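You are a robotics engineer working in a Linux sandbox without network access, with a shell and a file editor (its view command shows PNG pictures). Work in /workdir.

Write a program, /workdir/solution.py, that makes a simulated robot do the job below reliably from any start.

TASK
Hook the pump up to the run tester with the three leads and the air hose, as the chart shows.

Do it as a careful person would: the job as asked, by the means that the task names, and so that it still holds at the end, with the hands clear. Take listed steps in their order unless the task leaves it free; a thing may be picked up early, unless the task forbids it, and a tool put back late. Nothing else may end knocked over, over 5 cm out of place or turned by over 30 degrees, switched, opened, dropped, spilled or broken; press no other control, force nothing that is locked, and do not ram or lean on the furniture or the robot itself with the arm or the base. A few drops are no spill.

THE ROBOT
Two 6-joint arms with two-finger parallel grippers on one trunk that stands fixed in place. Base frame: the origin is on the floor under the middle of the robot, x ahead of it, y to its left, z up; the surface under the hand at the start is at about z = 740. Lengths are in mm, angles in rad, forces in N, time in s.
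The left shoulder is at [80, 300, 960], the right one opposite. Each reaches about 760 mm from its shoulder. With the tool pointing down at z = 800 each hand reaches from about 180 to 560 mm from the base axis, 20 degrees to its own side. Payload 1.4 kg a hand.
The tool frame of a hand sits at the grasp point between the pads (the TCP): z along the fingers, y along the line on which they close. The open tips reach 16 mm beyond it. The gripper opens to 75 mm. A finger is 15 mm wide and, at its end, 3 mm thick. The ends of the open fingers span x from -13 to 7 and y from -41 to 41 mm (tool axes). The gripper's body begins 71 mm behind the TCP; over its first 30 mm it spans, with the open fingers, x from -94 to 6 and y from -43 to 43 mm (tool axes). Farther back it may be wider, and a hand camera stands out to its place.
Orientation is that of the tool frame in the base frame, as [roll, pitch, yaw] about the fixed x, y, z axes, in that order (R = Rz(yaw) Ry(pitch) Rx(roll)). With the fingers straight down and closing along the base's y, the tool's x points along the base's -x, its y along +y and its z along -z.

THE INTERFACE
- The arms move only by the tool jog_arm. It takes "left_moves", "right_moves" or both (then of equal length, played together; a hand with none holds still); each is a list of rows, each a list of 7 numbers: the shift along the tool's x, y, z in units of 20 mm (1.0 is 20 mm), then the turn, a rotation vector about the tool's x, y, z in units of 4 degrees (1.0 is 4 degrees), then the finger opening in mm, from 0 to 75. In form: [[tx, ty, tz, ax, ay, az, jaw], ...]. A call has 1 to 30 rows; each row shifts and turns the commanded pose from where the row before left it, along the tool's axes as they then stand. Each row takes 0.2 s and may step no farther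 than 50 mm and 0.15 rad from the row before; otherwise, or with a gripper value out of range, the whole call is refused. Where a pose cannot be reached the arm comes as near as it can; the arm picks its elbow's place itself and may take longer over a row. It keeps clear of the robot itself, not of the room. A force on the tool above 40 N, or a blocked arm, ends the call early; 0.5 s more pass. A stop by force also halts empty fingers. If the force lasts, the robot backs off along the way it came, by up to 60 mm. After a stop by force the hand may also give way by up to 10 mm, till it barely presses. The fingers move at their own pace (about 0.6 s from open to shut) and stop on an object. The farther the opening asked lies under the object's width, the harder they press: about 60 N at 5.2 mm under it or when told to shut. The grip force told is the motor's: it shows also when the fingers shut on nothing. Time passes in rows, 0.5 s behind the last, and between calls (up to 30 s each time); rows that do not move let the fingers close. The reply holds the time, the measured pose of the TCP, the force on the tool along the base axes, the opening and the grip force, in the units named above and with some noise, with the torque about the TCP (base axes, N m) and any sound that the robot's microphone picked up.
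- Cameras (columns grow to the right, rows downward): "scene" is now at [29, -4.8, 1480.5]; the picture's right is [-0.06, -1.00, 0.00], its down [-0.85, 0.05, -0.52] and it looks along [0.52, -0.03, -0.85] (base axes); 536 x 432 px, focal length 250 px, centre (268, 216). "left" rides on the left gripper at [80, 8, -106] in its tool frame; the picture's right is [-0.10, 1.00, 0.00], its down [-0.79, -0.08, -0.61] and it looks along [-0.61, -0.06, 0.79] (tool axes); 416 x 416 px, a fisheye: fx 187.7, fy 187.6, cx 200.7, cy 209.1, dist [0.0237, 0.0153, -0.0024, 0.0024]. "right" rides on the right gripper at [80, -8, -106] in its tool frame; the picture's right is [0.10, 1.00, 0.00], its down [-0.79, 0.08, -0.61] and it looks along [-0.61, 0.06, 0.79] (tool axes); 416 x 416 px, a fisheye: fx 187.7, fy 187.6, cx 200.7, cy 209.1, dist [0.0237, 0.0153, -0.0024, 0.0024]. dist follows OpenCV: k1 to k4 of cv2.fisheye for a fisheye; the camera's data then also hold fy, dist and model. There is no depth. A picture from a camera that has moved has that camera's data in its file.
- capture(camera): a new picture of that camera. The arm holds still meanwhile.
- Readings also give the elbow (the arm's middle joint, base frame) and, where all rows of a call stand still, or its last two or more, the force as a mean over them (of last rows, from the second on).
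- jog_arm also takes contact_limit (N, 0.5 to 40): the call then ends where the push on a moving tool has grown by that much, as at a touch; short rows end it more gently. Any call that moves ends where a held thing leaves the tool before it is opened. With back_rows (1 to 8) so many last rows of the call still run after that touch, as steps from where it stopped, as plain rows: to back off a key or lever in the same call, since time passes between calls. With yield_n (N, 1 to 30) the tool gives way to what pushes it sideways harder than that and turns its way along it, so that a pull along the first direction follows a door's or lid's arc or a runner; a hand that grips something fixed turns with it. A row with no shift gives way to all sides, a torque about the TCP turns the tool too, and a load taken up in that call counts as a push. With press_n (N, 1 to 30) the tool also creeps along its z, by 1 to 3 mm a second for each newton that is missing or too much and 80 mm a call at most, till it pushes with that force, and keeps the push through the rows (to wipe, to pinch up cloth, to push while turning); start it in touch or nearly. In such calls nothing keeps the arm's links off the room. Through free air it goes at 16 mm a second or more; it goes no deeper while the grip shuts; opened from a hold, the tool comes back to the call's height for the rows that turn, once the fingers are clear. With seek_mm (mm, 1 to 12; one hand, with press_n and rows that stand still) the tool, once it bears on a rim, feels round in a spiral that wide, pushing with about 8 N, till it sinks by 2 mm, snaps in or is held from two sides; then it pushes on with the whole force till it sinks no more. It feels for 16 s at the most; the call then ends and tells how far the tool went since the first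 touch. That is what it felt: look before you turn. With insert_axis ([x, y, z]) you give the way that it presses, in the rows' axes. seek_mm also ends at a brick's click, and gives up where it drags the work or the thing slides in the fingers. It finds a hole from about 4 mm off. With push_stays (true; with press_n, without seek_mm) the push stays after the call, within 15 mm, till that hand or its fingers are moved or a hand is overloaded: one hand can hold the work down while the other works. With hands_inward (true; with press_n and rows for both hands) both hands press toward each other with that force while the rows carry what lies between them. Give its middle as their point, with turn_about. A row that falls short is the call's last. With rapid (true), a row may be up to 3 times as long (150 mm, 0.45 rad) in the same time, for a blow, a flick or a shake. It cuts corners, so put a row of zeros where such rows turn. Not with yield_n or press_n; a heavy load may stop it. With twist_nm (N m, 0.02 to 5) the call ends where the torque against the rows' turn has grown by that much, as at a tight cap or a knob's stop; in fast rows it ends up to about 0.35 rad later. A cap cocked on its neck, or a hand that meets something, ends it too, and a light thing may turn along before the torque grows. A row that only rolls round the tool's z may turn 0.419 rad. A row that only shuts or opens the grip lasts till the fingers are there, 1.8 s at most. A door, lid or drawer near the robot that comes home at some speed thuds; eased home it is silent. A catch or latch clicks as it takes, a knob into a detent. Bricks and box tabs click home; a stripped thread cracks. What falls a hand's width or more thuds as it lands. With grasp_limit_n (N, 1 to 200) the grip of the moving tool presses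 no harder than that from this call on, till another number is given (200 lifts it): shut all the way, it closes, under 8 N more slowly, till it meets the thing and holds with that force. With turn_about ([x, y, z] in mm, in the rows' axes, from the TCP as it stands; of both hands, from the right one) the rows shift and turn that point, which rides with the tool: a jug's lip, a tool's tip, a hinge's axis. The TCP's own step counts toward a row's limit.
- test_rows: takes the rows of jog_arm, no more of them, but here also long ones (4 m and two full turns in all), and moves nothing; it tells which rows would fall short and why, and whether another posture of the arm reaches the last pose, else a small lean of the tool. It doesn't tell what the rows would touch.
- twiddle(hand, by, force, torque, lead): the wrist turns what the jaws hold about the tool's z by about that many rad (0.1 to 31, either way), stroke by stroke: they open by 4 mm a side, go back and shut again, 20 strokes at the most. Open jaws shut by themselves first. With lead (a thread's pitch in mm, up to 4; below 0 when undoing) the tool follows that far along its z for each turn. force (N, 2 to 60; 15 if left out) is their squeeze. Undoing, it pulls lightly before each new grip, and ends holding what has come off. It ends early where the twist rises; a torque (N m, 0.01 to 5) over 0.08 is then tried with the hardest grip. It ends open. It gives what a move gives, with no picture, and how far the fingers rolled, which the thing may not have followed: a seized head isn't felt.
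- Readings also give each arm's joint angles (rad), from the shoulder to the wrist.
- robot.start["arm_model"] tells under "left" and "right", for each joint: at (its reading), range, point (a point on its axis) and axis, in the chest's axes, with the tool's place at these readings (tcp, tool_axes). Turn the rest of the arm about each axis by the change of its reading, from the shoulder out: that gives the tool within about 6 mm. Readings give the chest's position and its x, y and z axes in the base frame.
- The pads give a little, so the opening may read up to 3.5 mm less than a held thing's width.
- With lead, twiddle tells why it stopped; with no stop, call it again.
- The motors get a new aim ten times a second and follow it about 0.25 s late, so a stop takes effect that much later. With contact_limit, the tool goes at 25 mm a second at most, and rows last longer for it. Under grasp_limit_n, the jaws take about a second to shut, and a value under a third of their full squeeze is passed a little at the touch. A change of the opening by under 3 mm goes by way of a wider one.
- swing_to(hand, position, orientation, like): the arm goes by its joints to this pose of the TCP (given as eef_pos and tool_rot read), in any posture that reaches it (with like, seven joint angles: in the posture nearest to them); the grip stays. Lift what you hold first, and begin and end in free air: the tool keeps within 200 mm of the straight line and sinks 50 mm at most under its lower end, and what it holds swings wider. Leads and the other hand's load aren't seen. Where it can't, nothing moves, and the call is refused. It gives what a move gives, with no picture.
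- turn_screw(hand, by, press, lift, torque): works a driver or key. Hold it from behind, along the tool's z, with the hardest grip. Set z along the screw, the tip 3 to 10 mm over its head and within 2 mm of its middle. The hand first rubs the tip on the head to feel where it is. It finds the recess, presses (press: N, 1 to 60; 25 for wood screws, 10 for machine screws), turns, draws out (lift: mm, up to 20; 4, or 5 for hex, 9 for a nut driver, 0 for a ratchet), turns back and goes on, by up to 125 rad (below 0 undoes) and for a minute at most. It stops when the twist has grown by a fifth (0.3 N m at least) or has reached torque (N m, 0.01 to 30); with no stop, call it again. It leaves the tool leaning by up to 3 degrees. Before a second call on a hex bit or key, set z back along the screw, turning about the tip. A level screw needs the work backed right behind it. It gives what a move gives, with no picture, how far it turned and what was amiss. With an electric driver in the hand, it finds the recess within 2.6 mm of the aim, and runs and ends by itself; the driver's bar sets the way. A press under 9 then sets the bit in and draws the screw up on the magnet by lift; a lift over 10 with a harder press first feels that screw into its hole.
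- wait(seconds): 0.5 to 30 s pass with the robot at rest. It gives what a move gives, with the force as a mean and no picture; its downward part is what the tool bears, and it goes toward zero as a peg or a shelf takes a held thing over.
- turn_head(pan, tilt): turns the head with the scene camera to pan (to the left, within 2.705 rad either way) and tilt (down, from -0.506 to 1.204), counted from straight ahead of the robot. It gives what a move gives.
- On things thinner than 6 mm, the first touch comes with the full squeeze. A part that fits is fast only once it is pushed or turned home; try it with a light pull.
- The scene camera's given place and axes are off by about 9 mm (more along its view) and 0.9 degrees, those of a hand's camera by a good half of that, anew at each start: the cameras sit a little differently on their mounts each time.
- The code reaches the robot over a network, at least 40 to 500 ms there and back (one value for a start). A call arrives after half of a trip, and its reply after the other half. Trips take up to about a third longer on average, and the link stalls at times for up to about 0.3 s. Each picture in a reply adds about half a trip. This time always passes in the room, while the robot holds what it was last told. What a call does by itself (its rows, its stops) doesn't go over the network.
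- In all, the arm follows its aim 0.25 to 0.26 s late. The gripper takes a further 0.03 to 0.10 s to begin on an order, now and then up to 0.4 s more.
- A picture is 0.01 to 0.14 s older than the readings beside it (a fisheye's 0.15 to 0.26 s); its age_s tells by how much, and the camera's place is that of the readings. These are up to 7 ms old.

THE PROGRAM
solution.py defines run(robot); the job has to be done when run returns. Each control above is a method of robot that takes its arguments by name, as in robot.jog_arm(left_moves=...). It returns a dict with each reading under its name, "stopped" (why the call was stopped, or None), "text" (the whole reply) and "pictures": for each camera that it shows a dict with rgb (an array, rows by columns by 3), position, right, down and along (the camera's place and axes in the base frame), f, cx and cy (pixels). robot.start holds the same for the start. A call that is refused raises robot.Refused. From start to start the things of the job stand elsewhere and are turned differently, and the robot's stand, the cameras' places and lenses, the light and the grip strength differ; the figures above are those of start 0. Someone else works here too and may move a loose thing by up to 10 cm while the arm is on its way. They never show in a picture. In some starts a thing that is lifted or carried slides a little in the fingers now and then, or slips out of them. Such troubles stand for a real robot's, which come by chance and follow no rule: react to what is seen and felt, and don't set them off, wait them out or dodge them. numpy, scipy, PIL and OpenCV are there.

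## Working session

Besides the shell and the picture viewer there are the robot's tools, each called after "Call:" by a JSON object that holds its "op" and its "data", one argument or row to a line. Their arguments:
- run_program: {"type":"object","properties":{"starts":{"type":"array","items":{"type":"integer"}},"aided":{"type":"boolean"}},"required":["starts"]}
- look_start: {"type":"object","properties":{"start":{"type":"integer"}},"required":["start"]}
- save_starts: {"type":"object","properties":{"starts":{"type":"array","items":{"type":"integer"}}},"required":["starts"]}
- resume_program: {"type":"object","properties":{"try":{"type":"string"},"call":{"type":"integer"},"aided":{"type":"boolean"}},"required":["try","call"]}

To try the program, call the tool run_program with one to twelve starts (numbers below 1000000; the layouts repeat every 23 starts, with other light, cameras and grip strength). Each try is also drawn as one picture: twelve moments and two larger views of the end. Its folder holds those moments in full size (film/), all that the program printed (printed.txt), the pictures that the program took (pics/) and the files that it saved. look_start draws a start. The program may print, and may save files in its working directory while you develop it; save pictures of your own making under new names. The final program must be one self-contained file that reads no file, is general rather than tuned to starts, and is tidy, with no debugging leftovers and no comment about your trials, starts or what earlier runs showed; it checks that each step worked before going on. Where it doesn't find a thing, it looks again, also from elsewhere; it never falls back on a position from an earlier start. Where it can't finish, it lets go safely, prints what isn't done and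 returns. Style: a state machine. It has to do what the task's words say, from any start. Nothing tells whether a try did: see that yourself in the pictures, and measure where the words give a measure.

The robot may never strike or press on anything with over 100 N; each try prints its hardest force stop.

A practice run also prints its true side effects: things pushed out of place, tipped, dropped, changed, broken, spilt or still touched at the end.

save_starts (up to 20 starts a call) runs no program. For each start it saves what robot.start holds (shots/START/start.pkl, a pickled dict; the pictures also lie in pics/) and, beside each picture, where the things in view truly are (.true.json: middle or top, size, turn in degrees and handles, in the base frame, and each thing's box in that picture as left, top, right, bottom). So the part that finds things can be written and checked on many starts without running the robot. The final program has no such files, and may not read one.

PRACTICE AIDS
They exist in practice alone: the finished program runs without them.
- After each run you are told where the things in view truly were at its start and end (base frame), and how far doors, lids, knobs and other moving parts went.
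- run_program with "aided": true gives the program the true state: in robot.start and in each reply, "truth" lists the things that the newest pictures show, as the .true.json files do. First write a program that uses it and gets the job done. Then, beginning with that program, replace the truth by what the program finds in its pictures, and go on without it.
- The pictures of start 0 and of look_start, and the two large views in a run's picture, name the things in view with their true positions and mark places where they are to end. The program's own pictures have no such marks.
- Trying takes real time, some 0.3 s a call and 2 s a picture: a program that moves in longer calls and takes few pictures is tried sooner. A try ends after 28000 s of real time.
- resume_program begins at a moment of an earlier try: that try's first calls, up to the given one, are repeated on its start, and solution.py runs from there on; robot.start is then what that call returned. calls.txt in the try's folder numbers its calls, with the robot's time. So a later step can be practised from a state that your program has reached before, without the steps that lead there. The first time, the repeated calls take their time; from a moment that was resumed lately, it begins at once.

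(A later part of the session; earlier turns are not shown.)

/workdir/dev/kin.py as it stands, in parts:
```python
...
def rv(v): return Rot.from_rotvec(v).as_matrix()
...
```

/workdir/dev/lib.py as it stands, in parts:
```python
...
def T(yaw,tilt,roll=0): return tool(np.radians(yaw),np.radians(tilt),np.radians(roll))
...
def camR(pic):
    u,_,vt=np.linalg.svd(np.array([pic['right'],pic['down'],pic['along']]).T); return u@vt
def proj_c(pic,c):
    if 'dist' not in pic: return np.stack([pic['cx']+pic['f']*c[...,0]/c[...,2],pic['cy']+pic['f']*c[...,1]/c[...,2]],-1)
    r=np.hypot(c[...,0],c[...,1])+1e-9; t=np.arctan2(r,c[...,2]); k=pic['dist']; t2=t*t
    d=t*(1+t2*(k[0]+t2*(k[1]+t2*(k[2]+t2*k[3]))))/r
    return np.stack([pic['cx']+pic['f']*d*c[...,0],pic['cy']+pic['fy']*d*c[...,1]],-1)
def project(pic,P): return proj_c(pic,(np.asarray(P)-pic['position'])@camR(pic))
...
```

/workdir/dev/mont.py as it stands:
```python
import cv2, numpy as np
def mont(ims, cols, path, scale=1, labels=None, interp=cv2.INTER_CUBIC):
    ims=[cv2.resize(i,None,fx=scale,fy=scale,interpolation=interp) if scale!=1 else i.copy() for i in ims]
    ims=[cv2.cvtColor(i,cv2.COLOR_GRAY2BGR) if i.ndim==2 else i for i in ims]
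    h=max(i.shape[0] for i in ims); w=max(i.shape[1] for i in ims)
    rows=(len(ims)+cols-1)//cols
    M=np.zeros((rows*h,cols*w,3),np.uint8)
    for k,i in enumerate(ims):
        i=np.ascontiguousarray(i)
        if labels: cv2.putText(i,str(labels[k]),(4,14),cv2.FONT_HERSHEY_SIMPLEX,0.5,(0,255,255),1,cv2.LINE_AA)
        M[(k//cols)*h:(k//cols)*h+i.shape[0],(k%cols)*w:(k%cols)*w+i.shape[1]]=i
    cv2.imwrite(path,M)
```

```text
truly, at the start (base frame, mm): red test lead middle [415.0, 393.0, 743.0]; red plug middle [321.0, 285.0, 746.0], turned -32.0 degrees; red plug middle [359.0, 262.0, 746.0], turned -32.0 degrees; blue test lead middle [395.0, -230.0, 743.0]; blue plug middle [453.0, -100.0, 746.0], turned -28.0 degrees; blue plug middle [490.0, -123.0, 746.0], turned -34.0 degrees; purple test lead middle [479.0, 273.0, 743.0]; purple plug middle [443.0, 141.0, 746.0], turned -19.0 degrees; purple plug middle [484.0, 127.0, 746.0], turned -19.0 degrees; yellow air hose middle [371.0, -194.0, 746.0]; hose plug middle [329.0, -57.0, 747.0], turned 9.0 degrees; hose plug middle [373.0, -51.0, 747.0], turned 9.0 degrees
truly, at the end (base frame, mm): red test lead middle [415.0, 393.0, 743.0]; red plug middle [321.0, 285.0, 746.0], turned -32.0 degrees; red plug middle [359.0, 262.0, 746.0], turned -32.0 degrees; blue test lead middle [395.0, -230.0, 743.0]; blue plug middle [453.0, -100.0, 746.0], turned -28.0 degrees; blue plug middle [490.0, -123.0, 746.0], turned -34.0 degrees; purple test lead middle [479.0, 273.0, 743.0]; purple plug middle [443.0, 141.0, 746.0], turned -19.0 degrees; purple plug middle [484.0, 127.0, 746.0], turned -19.0 degrees; yellow air hose middle [371.0, -194.0, 746.0]; hose plug middle [329.0, -57.0, 747.0], turned 9.0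 degrees; hose plug middle [373.0, -51.0, 747.0], turned 9.0 degrees
left t 0.8 p [ 239.7  487.1 1031.1] err [-0.3 -0.1 -0.3] [0.49 0.11 0.09] None F [-0.8, -0.7, -0.3] jaw 75.1 0.1 []
left t 1.6 p [ 240.   481.9 1029.3] err [ 0.   1.9 -0.7] [0.21 0.29 0.09] None F [0.6, 2.1, 0.7] jaw 75.1 0.1 []
right t 2.8 p [ 397.3 -302.6  946.5] err [-0.5 -0.3 -3.5] [-0.32  0.63 -0.09] None F [0.6, -0.5, -0.7] jaw 74.8 0.1 []
right t 5.2 p [ 239.8 -479.7 1027.8] err [-0.2  0.3 -2.2] [-0.09  0.8  -0.09] None F [1.2, 0.7, -0.7] jaw 74.8 0.0 []
plate 542.0 176.0
left t 8.7 p [410.5 176.7 930.6] err [-1.5  0.7  0.6] [-0.33 -0.28 -0.31] None F [-0.4, 1.3, 1.0] jaw 75.1 0.1 []
left t 9.8 p [471.5 175.5 882.3] err [-0.5 -0.5  2.3] [-0.41 -0.18 -0.1 ] None F [-1.2, 0.0, 1.7] jaw 75.1 0.0 []
left t 11.0 p [499.2 175.4 850.9] err [-2.8 -0.6  0.9] [-0.05  0.11  0.25] None F [-2.1, -0.9, 1.2] jaw 75.1 0.0 []
left t 12.4 p [502.2 220.4 831.8] err [ 0.2 -0.6  1.8] [-0.07 -0.68  0.15] None F [-1.4, 0.5, -0.4] jaw 75.1 0.0 []
left t 14.0 p [502.5 132.2 810.5] err [0.5 1.2 0.5] [-0.08 -0.08  0.16] None F [-3.6, 1.4, -0.2] jaw 75.1 0.1 []
left t 16.1 p [413.5 175.7 929.1] err [ 1.5 -0.3 -0.9] [-0.29 -0.11  0.36] None F [2.2, -1.5, 0.6] jaw 75.1 0.1 []
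left t 19.3 p [ 240.2  477.9 1027.6] err [ 0.2 -2.1 -2.4] [ 0.21 -0.29 -0.21] None F [-1.0, -1.3, -1.4] jaw 75.1 0.0 []
right t 23.0 p [ 411.8 -103.4  930.2] err [-0.2  0.6  0.2] [-0.07  0.52  0.15] None F [-0.9, -1.5, 1.0] jaw 74.8 0.0 []
right t 24.3 p [472.6 -98.9 882.5] err [0.6 5.1 2.5] [ 0.51 -0.01  0.41] None F [-1.2, -1.4, 1.0] jaw 74.8 0.1 []
right t 25.5 p [ 501.8 -103.8  850.2] err [-0.2  0.2  0.2] [-0.05  0.11 -0.28] None F [-3.9, -1.6, 1.5] jaw 74.8 0.0 []
right t 26.8 p [ 503.1 -147.5  831.5] err [1.1 1.5 1.5] [-0.03 -0.16 -0.29] None F [-3.7, -1.7, 0.0] jaw 74.8 0.0 []
right t 28.4 p [491.8 -69.4 827.9] err [-10.2 -10.4  17.9] [-1.49  1.86 -0.1 ] None F [-11.1, -7.6, 7.9] jaw 74.3 0.0 []
right t 30.4 p [ 414.8 -101.7  930.8] err [2.8 2.3 0.8] [ 0.16 -0.05  0.04] None F [2.7, 1.3, 0.1] jaw 74.9 0.1 []
right t 34.0 p [ 240.6 -478.7 1030.7] err [0.6 1.3 0.7] [ 0.09 -0.29 -0.21] None F [-2.8, 2.4, -1.8] jaw 74.9 0.1 []

start 11: the program ran to its end; ended at 34 s after 27 calls; force stops 0; side effects: none; picture: runs/004_start11/film.png
truly, at the start (base frame, mm): red test lead middle [314.0, 271.0, 743.0]; red plug middle [380.0, 144.0, 746.0], turned 36.0 degrees; red plug middle [415.0, 170.0, 746.0], turned 36.0 degrees; blue test lead middle [469.0, -250.0, 743.0]; blue plug middle [434.0, -111.0, 746.0], turned 5.0 degrees; blue plug middle [478.0, -107.0, 746.0], turned 5.0 degrees; purple test lead middle [488.0, 373.0, 743.0]; purple plug middle [399.0, 261.0, 746.0], turned -30.0 degrees; purple plug middle [437.0, 239.0, 746.0], turned -29.0 degrees; yellow air hose middle [388.0, -192.0, 744.0]; hose plug middle [349.0, -54.0, 747.0], turned 7.0 degrees; hose plug middle [393.0, -49.0, 747.0], turned 7.0 degrees; finished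 twin pump middle [587.0, 222.0, 859.0], turned -90.0 degrees
truly, at the end (base frame, mm): red test lead middle [314.0, 271.0, 743.0]; red plug middle [380.0, 144.0, 746.0], turned 36.0 degrees; red plug middle [415.0, 170.0, 746.0], turned 36.0 degrees; blue test lead middle [469.0, -250.0, 743.0]; blue plug middle [434.0, -111.0, 746.0], turned 5.0 degrees; blue plug middle [478.0, -107.0, 746.0], turned 5.0 degrees; purple test lead middle [488.0, 373.0, 743.0]; purple plug middle [399.0, 261.0, 746.0], turned -30.0 degrees; purple plug middle [437.0, 239.0, 746.0], turned -29.0 degrees; yellow air hose middle [388.0, -192.0, 744.0]; hose plug middle [349.0, -54.0, 747.0], turned 7.0 degrees; hose plug middle [393.0, -49.0, 747.0], turned 7.0 degrees
left t 0.8 p [ 258.3  211.9 1033.6] err [0.1 0.1 0. ] [-0.03  0.17  0.09] None F [-0.8, -0.3, -0.6] jaw 74.9 0.0 []
left t 3.1 p [ 237.   477.6 1031.5] err [-3.  -2.4  1.5] [0.32 0.86 0.09] None F [-2.1, -2.1, -2.3] jaw 74.9 0.1 []
right t 4.4 p [ 398.1 -299.3  947.3] err [ 0.9  0.2 -2.7] [-0.03  0.29 -0.03] None F [5.3, -0.2, 1.4] jaw 75.2 0.1 []
right t 6.8 p [ 239.8 -481.  1026.5] err [-0.2 -1.  -3.5] [-0.09  0.63 -0.15] None F [0.0, -0.5, -0.5] jaw 75.2 0.2 []
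plate 528.0 231.0
left t 9.7 p [398.2 229.1 931.1] err [ 0.2 -1.9  1.1] [-0.03 -0.28 -0.34] None F [-0.1, 1.5, 1.0] jaw 74.9 0.0 []
left t 10.8 p [460.  227.7 884.1] err [ 2.  -3.3  4.1] [-0.28 -0.   -0.31] None F [0.4, -0.8, 2.1] jaw 74.9 0.0 []
left t 12.0 p [484.7 229.4 851.3] err [-3.3 -1.6  1.3] [-0.02  0.4  -0.12] None F [1.3, -0.8, -0.8] jaw 74.9 0.0 []
left t 13.2 p [486.4 273.6 830.8] err [-1.6 -2.4  0.8] [ 0.02 -0.11  0.34] None F [-3.1, 0.3, 0.4] jaw 74.9 0.0 []
left t 14.7 p [488.3 183.4 811.4] err [ 0.3 -2.6  1.4] [-0.18 -0.19 -0.08] None F [-2.4, 1.2, -0.2] jaw 74.9 0.1 []
left t 16.5 p [400.8 229.9 932. ] err [ 2.8 -1.1  2. ] [-0.29  0.01 -0.15] None F [-0.1, -0.8, -1.0] jaw 74.9 0.0 []
left t 19.3 p [ 238.5  478.2 1030. ] err [-1.5 -1.8  0. ] [-0.32 -0.17  0.09] None F [-0.8, -2.1, -1.5] jaw 74.9 0.1 []
right t 23.0 p [396.  -53.6 930.2] err [-2.  -4.6  0.2] [ 0.16  0.29 -0.19] None F [-0.9, -2.1, -0.4] jaw 75.2 0.1 []
right t 24.2 p [457.  -47.4 882. ] err [-1.   1.6  2. ] [ 0.58 -0.01  0.22] None F [0.3, 0.6, 1.6] jaw 75.2 0.1 []
right t 25.2 p [486.6 -50.  849.2] err [-1.4 -1.  -0.8] [-0.02  0.23 -0.23] None F [-1.5, -0.7, 0.4] jaw 75.2 0.1 []
right t 26.5 p [486.5 -93.6 831.1] err [-1.5  0.4  1.1] [ 0.16 -0.28 -0.07] None F [-3.0, -2.0, 0.5] jaw 75.2 0.1 []
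right t 27.9 p [484.8  -5.2 812.5] err [-3.2 -1.2  2.5] [-0.33 -0.2  -0.1 ] None F [-4.7, -4.8, 0.5] jaw 75.2 0.1 []
right t 29.8 p [401.9 -49.  929.9] err [ 3.9  0.  -0.1] [0.46 0.01 0.18] None F [2.4, 0.3, -0.3] jaw 75.2 0.0 []
right t 33.5 p [ 238.6 -477.6 1029. ] err [-1.4  2.4 -1. ] [ 0.09 -0.11 -0.09] None F [-1.5, 2.5, -2.8] jaw 75.2 0.0 []

start 12: the program ran to its end; ended at 43 s after 27 calls; force stops 1, the hardest at 40 N; side effects: none; picture: runs/004_start12/film.png
truly, at the start (base frame, mm): red test lead middle [455.0, 469.0, 743.0]; red plug middle [356.0, 360.0, 746.0], turned -36.0 degrees; red plug middle [397.0, 343.0, 746.0], turned -34.0 degrees; blue test lead middle [380.0, -179.0, 743.0]; blue plug middle [383.0, -36.0, 746.0], turned -10.0 degrees; blue plug middle [427.0, -44.0, 746.0], turned -10.0 degrees; purple test lead middle [552.0, 535.0, 743.0]; purple plug middle [575.0, 394.0, 746.0], turned 14.0 degrees; yellow air hose middle [546.0, -274.0, 744.0]; hose plug middle [463.0, -157.0, 747.0], turned 26.0 degrees; hose plug middle [503.0, -138.0, 747.0], turned 26.0 degrees
truly, at the end (base frame, mm): red test lead middle [455.0, 469.0, 743.0]; red plug middle [356.0, 360.0, 746.0], turned -36.0 degrees; red plug middle [397.0, 343.0, 746.0], turned -34.0 degrees; blue test lead middle [380.0, -179.0, 743.0]; blue plug middle [383.0, -36.0, 746.0], turned -10.0 degrees; blue plug middle [427.0, -44.0, 746.0], turned -10.0 degrees; purple test lead middle [552.0, 535.0, 743.0]; purple plug middle [575.0, 394.0, 746.0], turned 14.0 degrees; purple plug middle [618.0, 408.0, 746.0], turned 20.0 degrees; yellow air hose middle [546.0, -274.0, 744.0]; hose plug middle [463.0, -157.0, 747.0], turned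 26.0 degrees; hose plug middle [503.0, -138.0, 747.0], turned 26.0 degrees
left t 1.0 p [ 214.9  499.3 1033. ] err [-0.2 -1.4 -0.1] [ 0.38 -0.   -0.02] None F [-0.1, -1.0, -1.7] jaw 74.9 0.1 []
left t 2.3 p [ 238.2  480.4 1029.4] err [-1.8  0.4 -0.6] [ 0.09  0.23 -0.03] None F [0.0, 1.6, 0.8] jaw 74.9 0.1 []
right t 3.8 p [ 397.3 -300.6  947.1] err [-1.  -0.1 -2.9] [0.21 0.63 0.03] None F [-2.6, 0.3, -1.8] jaw 75.0 0.0 []
right t 6.5 p [ 240.8 -480.3 1027.8] err [ 0.8 -0.3 -2.2] [ 0.09  0.4  -0.09] None F [0.1, 0.6, -0.2] jaw 75.0 0.1 []
plate 540.0 244.0
left t 10.2 p [412.6 244.9 932.7] err [2.6 0.9 2.7] [-0.29 -0.22  0.02] None F [0.5, 1.3, 0.7] jaw 74.9 0.1 []
left t 11.8 p [472.8 241.1 883.3] err [ 2.8 -2.9  3.3] [-0.21 -0.58  0.01] None F [2.9, -0.2, -0.3] jaw 74.9 0.0 []
left t 13.7 p [499.5 243.4 851. ] err [-0.5 -0.6  1. ] [ 0.01 -0.12  0.22] None F [-4.2, -0.1, 1.6] jaw 74.9 0.2 []
left t 15.9 p [500.6 287.5 830. ] err [ 0.6 -1.5  0. ] [-0.16 -0.51  0.07] None F [-1.3, -0.8, -1.2] jaw 74.9 0.0 []
left t 18.2 p [493.1 202.8 809.1] err [-6.9  3.8 -0.9] [ 0.18  1.07 -0.22] None F [-4.7, 2.3, 1.4] jaw 74.8 0.1 []
left t 20.8 p [413.2 242.8 931.1] err [ 3.2 -1.2  1.1] [-0.16 -0.16 -0.04] None F [1.5, -0.6, -1.8] jaw 74.9 0.0 []
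left t 24.1 p [ 238.9  479.7 1030.3] err [-1.1 -0.3  0.3] [ 0.03 -0.4   0.21] None F [-3.1, -2.5, -2.1] jaw 74.9 0.0 []
right t 28.4 p [408.8 -37.4 930.5] err [-1.2 -1.4  0.5] [-0.07  0.47  0.2 ] None F [-2.0, -3.6, -0.9] jaw 75.0 0.2 []
right t 30.1 p [469.6 -34.3 884.1] err [-0.4  1.7  4.1] [0.12 0.11 0.13] None F [-0.6, -0.5, 2.1] jaw 75.0 0.1 []
right t 31.9 p [499.  -36.8 849.9] err [-1.  -0.8 -0.1] [ 0.05  0.11 -0.13] None F [-2.2, -1.1, 0.6] jaw 75.0 0.1 []
right t 33.9 p [500.5 -78.6 831.5] err [0.5 2.4 1.5] [ 0.29 -0.39 -0.08] None F [-2.3, -0.7, -0.5] jaw 75.0 0.0 []
right t 35.9 p [503.1 -64.9 828.9] err [  3.1 -73.9  18.9] [-0.02 -8.5   0.07] stopped in row 3 (right hand): the force on the tool passed its limit at 40 N (the readings are from after the stop); the commanded pose is now the measured one F [0.9, 0.3, 0.1] jaw 75.0 0.0 []
right t 38.3 p [410.3 -36.9 926.8] err [ 0.3 -0.9 -3.2] [ 0.07  0.47 -0.15] None F [-1.0, -1.2, -1.3] jaw 75.0 0.0 []
right t 42.7 p [ 237.9 -479.2 1028.9] err [-2.1  0.8 -1.1] [-0.09 -0.23 -0.32] None F [-2.2, 3.1, -2.5] jaw 75.0 0.1 []
```

```bash
cd /workdir; ls runs; grep plate runs/*/printed.txt
```

```text
003_start0
004_start1
004_start10
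004_start11
004_start12
004_start2
004_start3
004_start4
004_start5
004_start6
004_start7
004_start8
004_start9
runs/004_start1/printed.txt:plate 512.0 297.0
runs/004_start10/printed.txt:plate 542.0 176.0
runs/004_start11/printed.txt:plate 528.0 231.0
runs/004_start12/printed.txt:plate 540.0 244.0
runs/004_start2/printed.txt:plate 546.0 154.0
runs/004_start3/printed.txt:plate 536.0 136.0
runs/004_start4/printed.txt:plate 514.0 134.0
runs/004_start5/printed.txt:plate 530.0 247.0
runs/004_start6/printed.txt:plate 504.0 174.0
runs/004_start7/printed.txt:plate 526.0 247.0
runs/004_start8/printed.txt:plate 486.0 181.0
runs/004_start9/printed.txt:plate 500.0 228.0
```

```bash
cd /workdir; python3 -c "
import sys,glob,pickle; sys.path.insert(0,'dev')
from mont import *
for h in ['left','right']:
  ims=[]
  for i in range(1,13):
    L=pickle.load(open(f'runs/004_start{i}/log.pkl','rb'))
    e=[e for e in L if e['cam']==h and e['tag']=='far'][0]
    ims.append(e['pic']['rgb'][::-1,::-1,::-1][170:330,110:320])
  mont(ims,4,f'v/{h}.png',2,list(range(1,13)))
"
```

```text
(no output)
```

View /workdir/v/left.png

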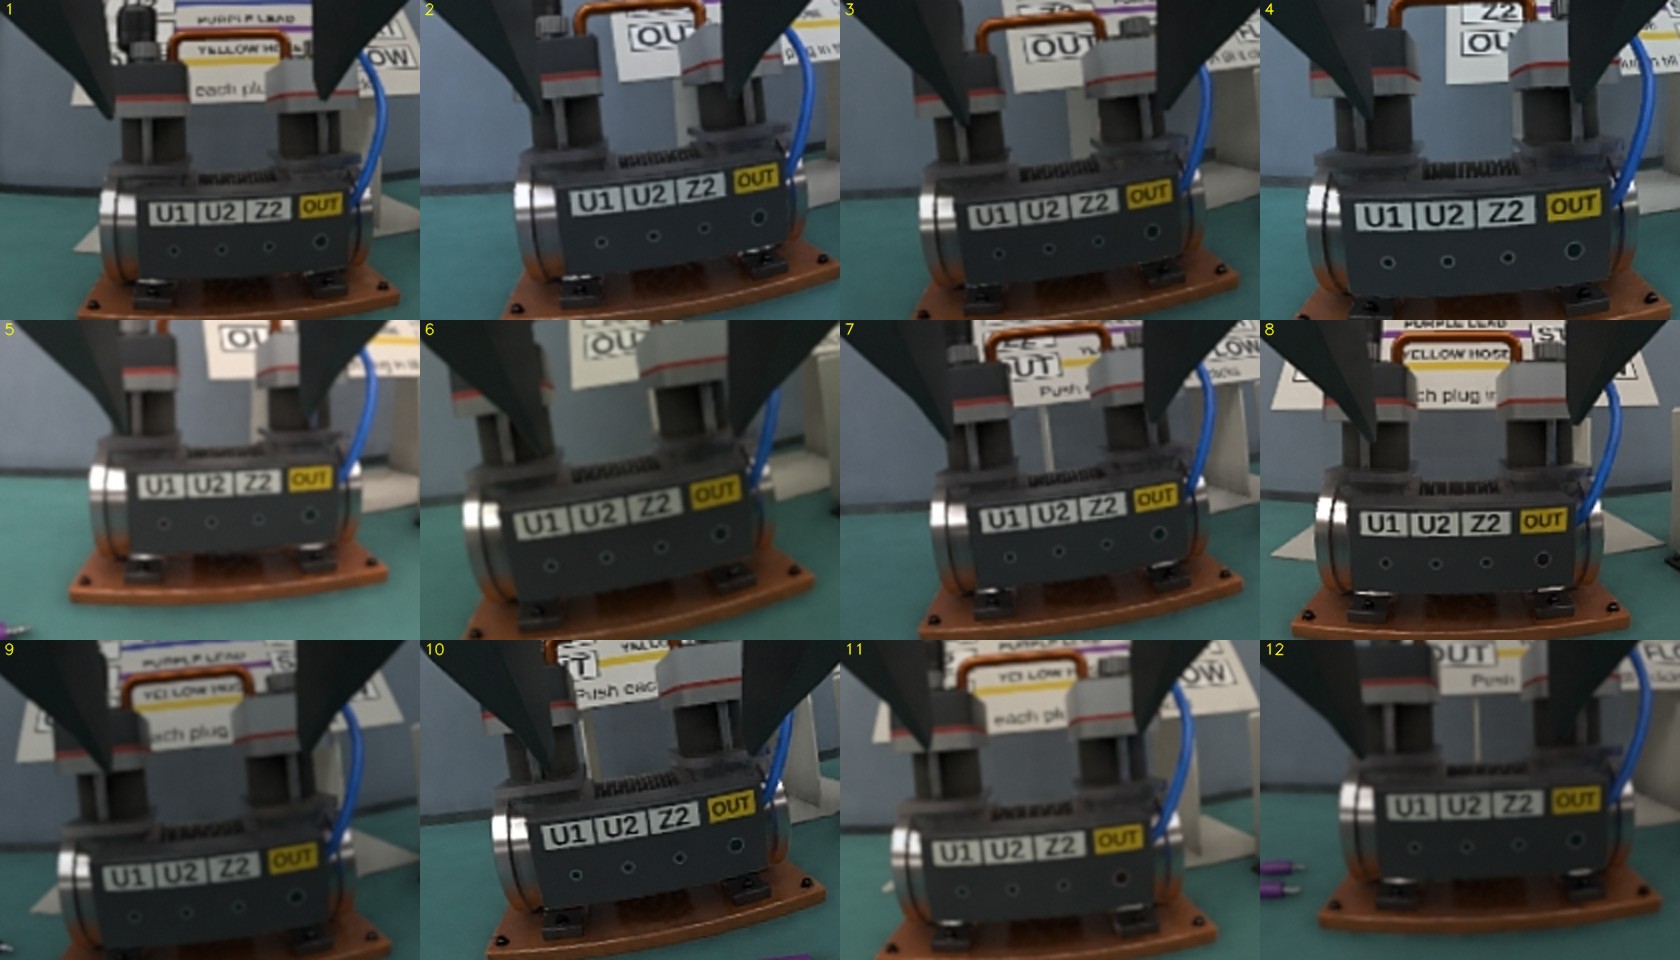

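View /workdir/v/right.png

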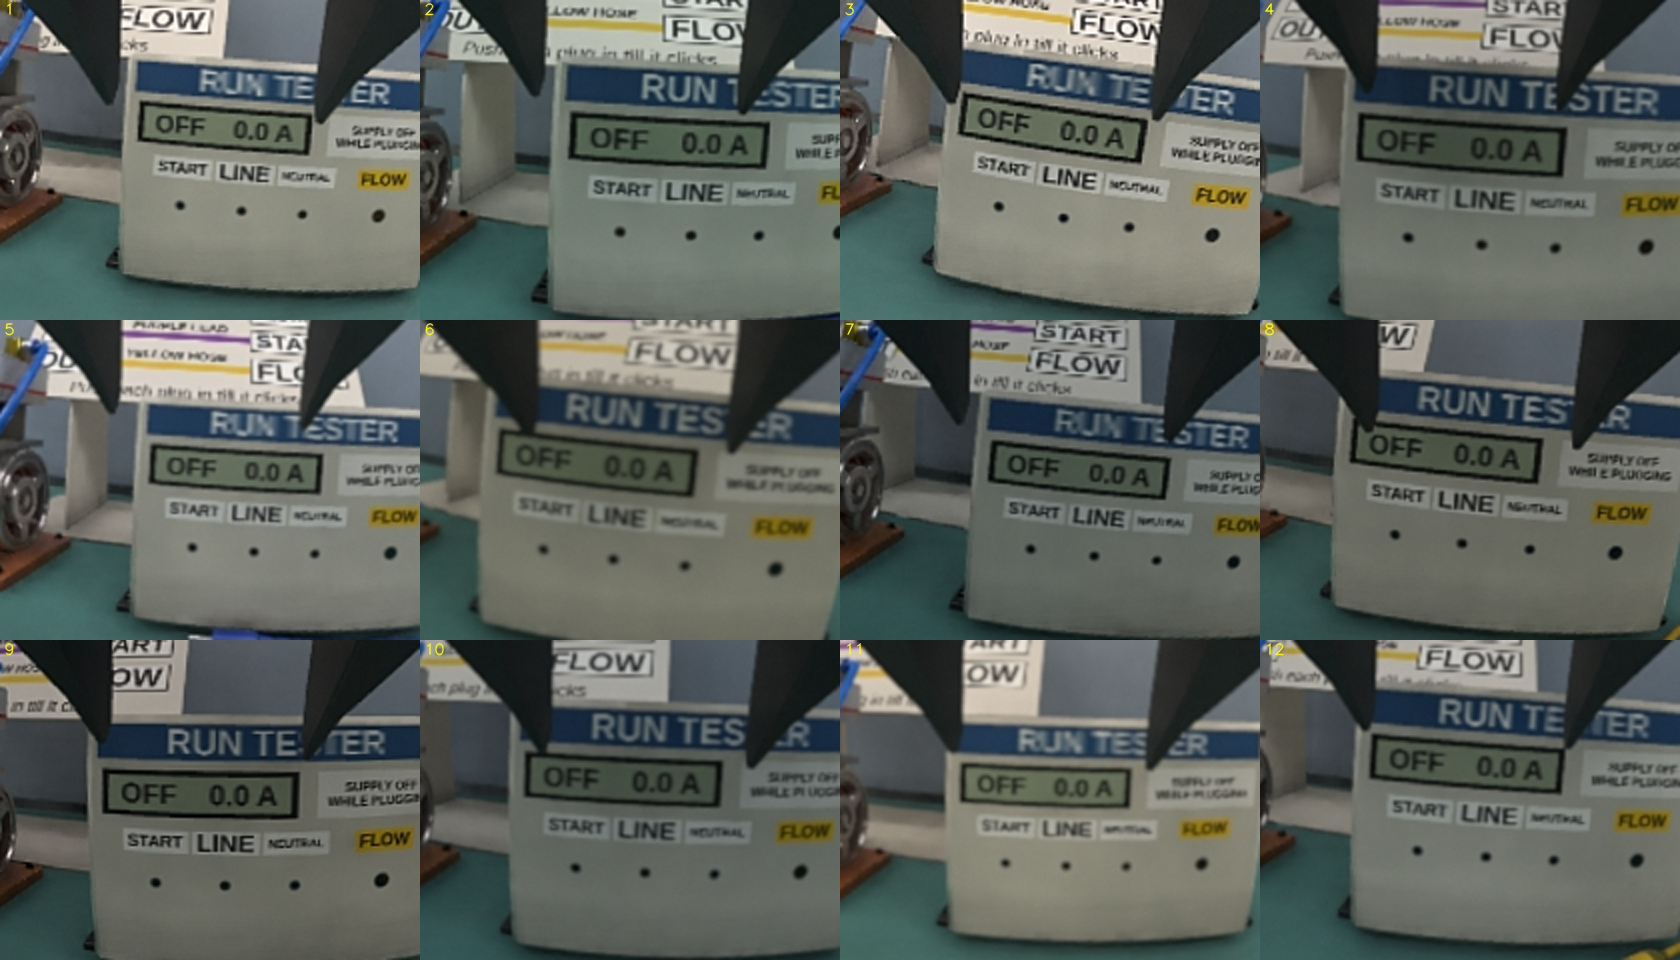

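```bash
cd /workdir; cat > dev/t1.py <<'E'
import sys,glob,pickle; sys.path.insert(0,'dev')
from mont import *
from lib import *
def rect(pic,x,y0,y1,z0,z1,res):
    Z,Y=np.meshgrid(np.arange(z1,z0,-res),np.arange(y1,y0,-res),indexing='ij')
    uv=project(pic,np.stack([np.full_like(Z,x),Y,Z],-1))
    return cv2.remap(pic['rgb'],uv[...,0].astype('f4'),uv[...,1].astype('f4'),cv2.INTER_CUBIC)
L=pickle.load(open('runs/004_start10/log.pkl','rb'))
a=[e for e in L if e['cam']=='left' and e['tag']=='near'][0]['pic']
L=pickle.load(open('runs/004_start9/log.pkl','rb'))
b=[e for e in L if e['cam']=='right' and e['tag']=='far'][0]['pic']
ims=[]
for p,(r0,c0) in ((a,(60,100)),(b,(80,70))):
    im=cv2.resize(p['rgb'][r0:r0+160,c0:c0+200,::-1],None,fx=5,fy=5,interpolation=cv2.INTER_CUBIC)
    im=np.clip(im*1.5,0,255).astype('u1')
    for c in range(0,200,10): cv2.line(im,(c*5+2,0),(c*5+2,8),(0,255,255),1); cv2.putText(im,str(c+c0),(c*5-8,22),0,0.4,(0,255,255),1)
    for r in range(0,160,10): cv2.line(im,(0,r*5+2),(8,r*5+2),(0,255,255),1); cv2.putText(im,str(r+r0),(10,r*5+6),0,0.4,(0,255,255),1)
    ims.append(im)
mont(ims,2,'v/a.png')
E
python3 dev/t1.py
```

```text
(no output)
```

View /workdir/v/a.png

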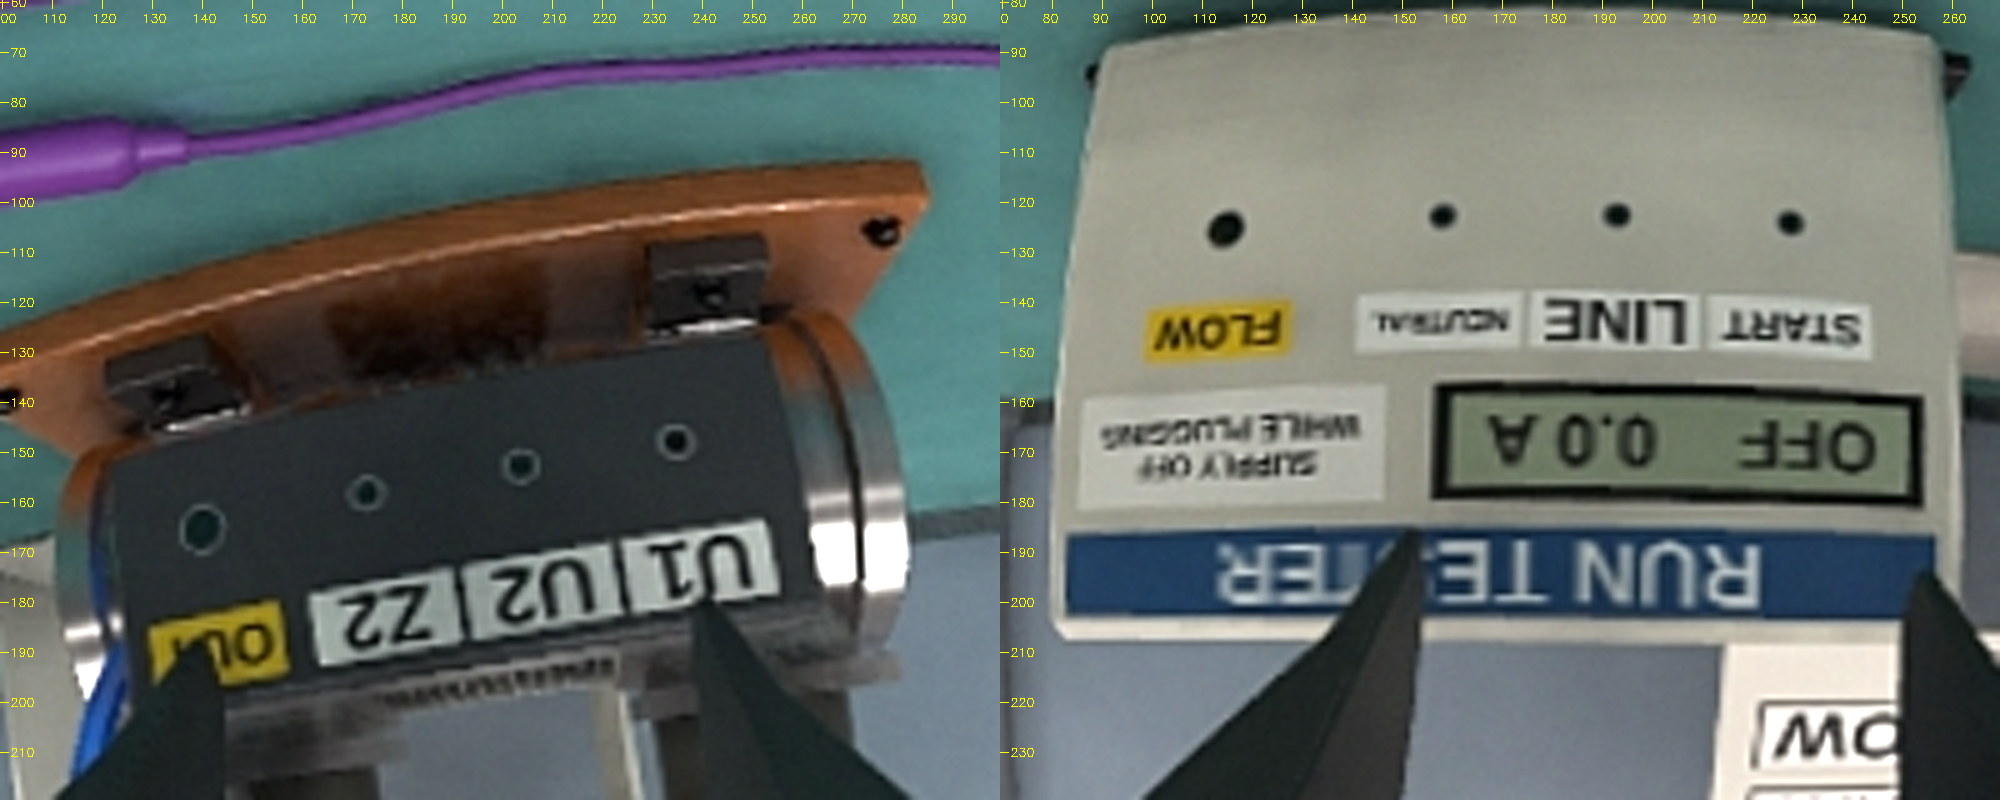

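```bash
cd /workdir; cat > dev/panel.py <<'E'
from lib import *
from scipy.optimize import least_squares
# panel frame: X right (base -y), Y down (base -z), Z inward (base +x).  cam point = R@P+t
RP=np.array([[0,0,1.],[-1,0,0],[0,-1,0]])   # panel axes in base
def gray(pic): return pic['rgb'].astype('f4')@np.array([.3,.59,.11],'f4')
def grid(box,res):
    X,Y=np.meshgrid(np.arange(box[0],box[1]+1e-6,res),np.arange(box[2],box[3]+1e-6,res)); return np.stack([X,Y,0*X],-1)
def warp(pic,img,R,t,P,interp=cv2.INTER_LINEAR):
    uv=proj_c(pic,P@R.T+t).astype('f4')
    return cv2.remap(img,uv[...,0],uv[...,1],interp)
def align(pic,tpl,W0,P,R,t,sig,iters=12,mask=None):
    g=gray(pic)
    for s in sig:
        gb=cv2.GaussianBlur(g,(0,0),s) if s else g
        res=P[0,1,0]-P[0,0,0]; mmpx=np.linalg.norm(R@P[P.shape[0]//2,P.shape[1]//2]+t)/pic['f']
        tb=cv2.GaussianBlur(tpl,(0,0),s*mmpx/res) if s else tpl
        lap=cv2.Laplacian(cv2.GaussianBlur(tb,(0,0),0.7/res),-1)
        gy,gx=np.gradient(tb,res)
        W=W0.copy()
        for it in range(iters):
            I=warp(pic,gb,R,t,P,cv2.INTER_CUBIC)
            M=W0*(warp(pic,mask,R,t,P)>0.99) if mask is not None else W0
            k=M>0
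            x,y=P[k][:,0]/100,P[k][:,1]/100
            A=np.stack([tb[k],tb[k]*x,tb[k]*y,np.ones_like(x),x,y,lap[k]],1)
            w=W[k]*M[k]
            for _ in range(2):
                c=np.linalg.lstsq(A*w[:,None],I[k]*w,rcond=None)[0]
                r=I[k]-A@c; sc=1.5*np.median(np.abs(r))+0.02*abs(c[0])*tb[k].std()*4
                w=1/np.sqrt(1+(r/(1.5*sc))**2)**2
            W[k]=w
            # moving the panel by d (panel frame) shifts the seen point within the plane
            Pk=P[k]; C=-R.T@t; d=Pk-C
            G=np.stack([gx[k],gy[k],-(gx[k]*d[:,0]+gy[k]*d[:,1])/d[:,2]],1)*c[0]
            J=np.hstack([G,np.cross(Pk,G)])
            J=np.hstack([J,-A])
            dx=-np.linalg.lstsq(J*w[:,None],r*w,rcond=None)[0][:6]
            t=t+R@dx[:3]; R=R@rv(dx[3:])
            if np.abs(dx[:3]).max()<0.01 and np.abs(dx[3:]).max()<2e-4: break
    ncc=np.corrcoef(I[k],tb[k])[0,1]
    return R,t,ncc,k.sum()/(W0>0).sum()
def finger_mask(pic):
    # open fingers: everything beyond the tips, except the gap
    m=np.ones((416,416),'f4')
    g=cv2.GaussianBlur(gray(pic),(0,0),1)
    return m
E
cat > dev/t2.py <<'E'
import sys,glob,pickle; sys.path.insert(0,'dev')
from mont import *
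from panel import *
def load(i,h,tag): return [e for e in pickle.load(open(f'runs/004_start{i}/log.pkl','rb')) if e['cam']==h and e['tag']==tag][0]
a=load(10,'left','near')['pic']; b=load(9,'right','far')['pic']
def fit(pic,uv,model,x0,C):
    uv=np.array(uv)
    R0=camR(pic).T@RP; t0=camR(pic).T@(np.array(C)-pic['position'])
    def f(x): 
        P=np.array(model(x[6:]),float); P=np.c_[P,np.zeros(len(P))]
        return (proj_c(pic,P@(R0@rv(x[:3])).T+t0+x[3:6])-uv).ravel()
    s=least_squares(f,np.r_[np.zeros(6),x0]); print(np.round(s.x[6:],1),np.degrees(s.x[:3]).round(1),s.x[3:6].round(1),np.abs(s.fun).max())
    return R0@rv(s.x[:3]),t0+s.x[3:6]
uv=[(234.8,147.8),(203.6,152.8),(172.8,158),(139.8,165.6),(253,163.4),(255.6,178.6),(129.2,184),(156.4,179.8),(157.8,193.8),(161,178.2),(162.4,193),(253,126.2),(121.2,152)]
m=lambda q:[(0,0),(30,0),(60,0),(q[0],0),(q[1],q[2]),(q[1],q[3]),(q[4],q[2]),(q[5],q[2]),(q[5],q[3]),(q[6],q[2]),(q[6],q[3]),(q[7],q[8]),(q[9],q[8])]
Ra,ta=fit(a,uv,m,[93,-15,-15,-30,108,80,75,-20,20,115],[545,218,795])
uv=[(227.6,124),(193,122.6),(158,122.6),(114.8,125.4),(254.2,158.8),(254.2,181.2),(156,156),(155.8,179.2),(256.8,187),(82.8,186.6),(82.8,202.4),(255.6,87.2),(91.2,89.2)]
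m=lambda q:[(0,0),(36,0),(72,0),(q[0],0),(q[1],q[2]),(q[1],q[3]),(q[4],q[2]),(q[4],q[3]),(q[5],q[6]),(q[7],q[6]),(q[7],q[8]),(q[9],q[10]),(q[11],q[10])]
Rb,tb=fit(b,uv,m,[120,-28,-35,-60,70,-30,-65,160,-85,-35,50,165],[500,-30,795])
out={}
ims=[]
for name,pic,R,t,box in (('pump',a,Ra,ta,(-24,120,-36,26)),('tester',b,Rb,tb,(-40,168,-90,50))):
    P=grid(box,.5); im=warp(pic,pic['rgb'],R,t,P,cv2.INTER_CUBIC); ims.append(im[...,::-1])
    out[name]=(pic,R,t)
pickle.dump(out,open('dev/seed.pkl','wb'))
mont(ims,2,'v/a.png',2)
E
python3 dev/t2.py
```

```text
[ 95.4 -14.  -17.6 -32.1 108.8  78.9  74.1 -21.9  20.3 116.6] [ 5.6 -3.9 -3.7] [-8.   5.7 -3.6] 0.6809127828210819
[119.6 -28.3 -35.8 -59.4  72.3 -31.2 -65.4 155.6 -82.6 -33.6  50.3 156.4] [-2.1 -0.1 -3.7] [  5.6   2.4 -18.7] 0.18284883761631932
```

View /workdir/v/a.png

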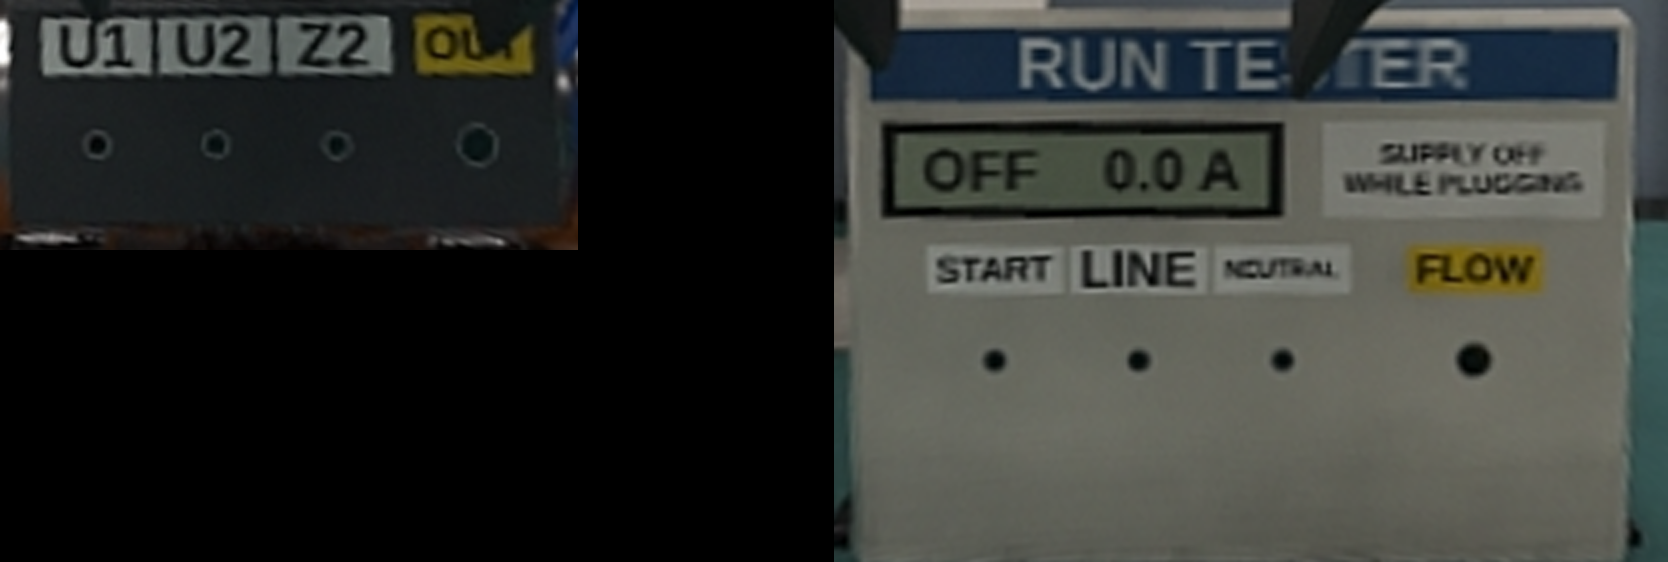

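```bash
cd /workdir; cat > dev/t3.py <<'E'
import sys,glob,pickle; sys.path.insert(0,'dev')
from mont import *
from panel import *
seed=pickle.load(open('dev/seed.pkl','rb'))
BOX={'pump':(-20,115,-35,17),'tester':(-32,155,-84,16)}
def fmask(pic,h):
    # fingers: dark blob connected to the gripper body; crude polygons per hand
    g=cv2.GaussianBlur(gray(pic),(0,0),1)
    m=np.ones((416,416),'u1')
    pl={'left':[[(150,180),(120,195),(60,290),(160,320)],[(228,170),(250,165),(350,290),(245,320)]],
        'right':[[(165,165),(140,165),(50,290),(165,320)],[(243,180),(268,190),(345,290),(240,320)]]}[h]
    for p in pl: cv2.fillPoly(m,[np.array(p)],0)
    m[300:]=0
    return m.astype('f4')
def coarse(pic,tpl,box,x0,yc,mask):
    best=(-1,)
    g=gray(pic); res=1.5
    t=cv2.resize(tpl,None,fx=.5/res,fy=.5/res,interpolation=cv2.INTER_AREA)
    R0=camR(pic).T@RP
    for dx in (-24,-12,0,12,24):
        for a in (-6,-3,0,3,6):
            R=R0@Rz(np.radians(a)); t0=camR(pic).T@(np.array([x0+dx,yc,795])-pic['position'])
            b=(box[0]-60,box[1]+60,box[2]-40,box[3]+40)
            im=warp(pic,g,R,t0,grid(b,res))
            s=cv2.matchTemplate(im,t,cv2.TM_CCOEFF_NORMED); _,v,_,l=cv2.minMaxLoc(s)
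            if v>best[0]: best=(v,R,t0+R@np.array([l[0]*res-60+.5,l[1]*res-40+.5,0]))
    return best
PUMP={1:(587,272),2:(587,122),3:(587,122),4:(537,122),5:(587,222),6:(537,172),7:(587,222),8:(537,172),9:(537,222),10:(587,172),11:(587,222),12:(587,222)}
res={}
for name,h in (('pump','left'),('tester','right')):
    pic,R,t=seed[name]; P=grid(BOX[name],.5)
    tpl=warp(pic,gray(pic),R,t,P,cv2.INTER_CUBIC); W0=(warp(pic,fmask(pic,h),R,t,P)>.99).astype('f4')
    E=[]
    for i in range(1,13):
        for e in pickle.load(open(f'runs/004_start{i}/log.pkl','rb')):
            if e['cam']==h: e['i']=i; E.append(e)
    for rnd in range(3):
        S=np.zeros(P.shape[:2]+(3,)); N=np.zeros(P.shape[:2])
        for e in E:
            pic=e['pic']; m=fmask(pic,h); px,py=PUMP[e['i']]
            if rnd==0 or e['ncc']<.8:
                v,R,t=coarse(pic,tpl,BOX[name],px-50 if name=='pump' else px-35,py+48 if name=='pump' else py-225,m)
                sig=(2,1,0)
            else: R,t=e['R'],e['t']; sig=(0,)
            try: e['R'],e['t'],e['ncc'],e['vis']=align(pic,tpl[::2,::2],W0[::2,::2],P[::2,::2],R,t,sig,mask=m)
            except Exception as x: e['ncc']=0; continue
            if e['ncc']>.85:
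                I=warp(pic,pic['rgb'].astype('f4'),e['R'],e['t'],P,cv2.INTER_CUBIC); M=warp(pic,m,e['R'],e['t'],P)>.99
                k=M&(W0>0); gI=I@[.3,.59,.11]
                I*=tpl[k].mean()/gI[k].mean()
                sharp=(cv2.Laplacian(gI/gI[k].mean(),-1,ksize=5)[k]**2).mean()
                S+=I*M[...,None]*sharp; N+=M*sharp
        col=S/np.maximum(N,1e-9)[...,None]; tpl=(col@[.3,.59,.11]).astype('f4'); W0=(N>0).astype('f4')
        print(name,rnd,np.round([e['ncc'] for e in E],2).tolist() if rnd==2 else sum(e['ncc']>.85 for e in E))
    res[name]=dict(col=col,E=E,box=BOX[name])
pickle.dump(res,open('dev/tpl1.pkl','wb'))
mont([np.clip(res[n]['col'][...,::-1]*1.6,0,255).astype('u1') for n in res],2,'v/a.png',2.5)
E
time python3 dev/t3.py
```

```text
pump 0 34
pump 1 41
pump 2 [0.98, 0.99, nan, 0.98, 0.99, 0.99, 0.91, 0.96, 0.98, 0.99, 0.96, 0.95, 0.99, 0.98, nan, 0.99, 0.94, 0.96, 0.92, -0.17, 0.97, 0.96, 0.98, 0.97, 0.98, 0.99, 0.97, 0.99, 0.99, 0.72, 0.97, 0.96, 0.96, 0.98, 0.92, 0.93, 0.99, 0.98, 0.95, 0.9, 0.09, 0.98, 0.93, 0.93, 0.96, 0.98, 0.85, 0.7]
tester 0 40
tester 1 46
tester 2 [0.94, 0.96, 0.98, 0.93, 0.96, 0.98, 0.97, 0.94, 0.96, 0.99, 0.96, 0.96, 0.98, 0.98, 0.97, 0.96, 0.93, 0.97, 0.98, 0.94, 0.96, 0.96, 0.62, 0.93, 0.95, 0.98, 0.99, 0.92, 0.95, 0.99, 0.93, 0.94, 0.96, 0.99, 0.9, 0.97, 0.97, 0.98, 0.65, 0.92, 0.92, 0.97, 0.96, 0.93, 0.96, 0.99, 0.96, 0.96]
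numpy/_core/fromnumeric.py:3860: RuntimeWarning: Mean of empty slice.
  return _methods._mean(a, axis=axis, dtype=dtype,
numpy/_core/_methods.py:144: RuntimeWarning: invalid value encountered in scalar divide
  ret = ret.dtype.type(ret / rcount)
numpy/_core/_methods.py:222: RuntimeWarning: Degrees of freedom <= 0 for slice
  ret = _var(a, axis=axis, dtype=dtype, out=out, ddof=ddof,
numpy/_core/_methods.py:180: RuntimeWarning: invalid value encountered in divide
  arrmean = um.true_divide(arrmean, div, out=arrmean,
numpy/_core/_methods.py:214: RuntimeWarning: invalid value encountered in divide
  ret = ret.dtype.type(ret / rcount)
numpy/lib/_function_base_impl.py:571: RuntimeWarning: Mean of empty slice.
  avg = a.mean(axis, **keepdims_kw)
numpy/_core/_methods.py:136: RuntimeWarning: invalid value encountered in divide
  ret = um.true_divide(
numpy/lib/_function_base_impl.py:3057: RuntimeWarning: Degrees of freedom <= 0 for slice
  c = cov(x, y, rowvar, dtype=dtype)
numpy/lib/_function_base_impl.py:2914: RuntimeWarning: divide by zero encountered in divide
  c *= np.true_divide(1, fact)
numpy/lib/_function_base_impl.py:2914: RuntimeWarning: invalid value encountered in multiply
  c *= np.true_divide(1, fact)

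real	1m37.437s
user	3m2.262s
sys	0m3.165s
```

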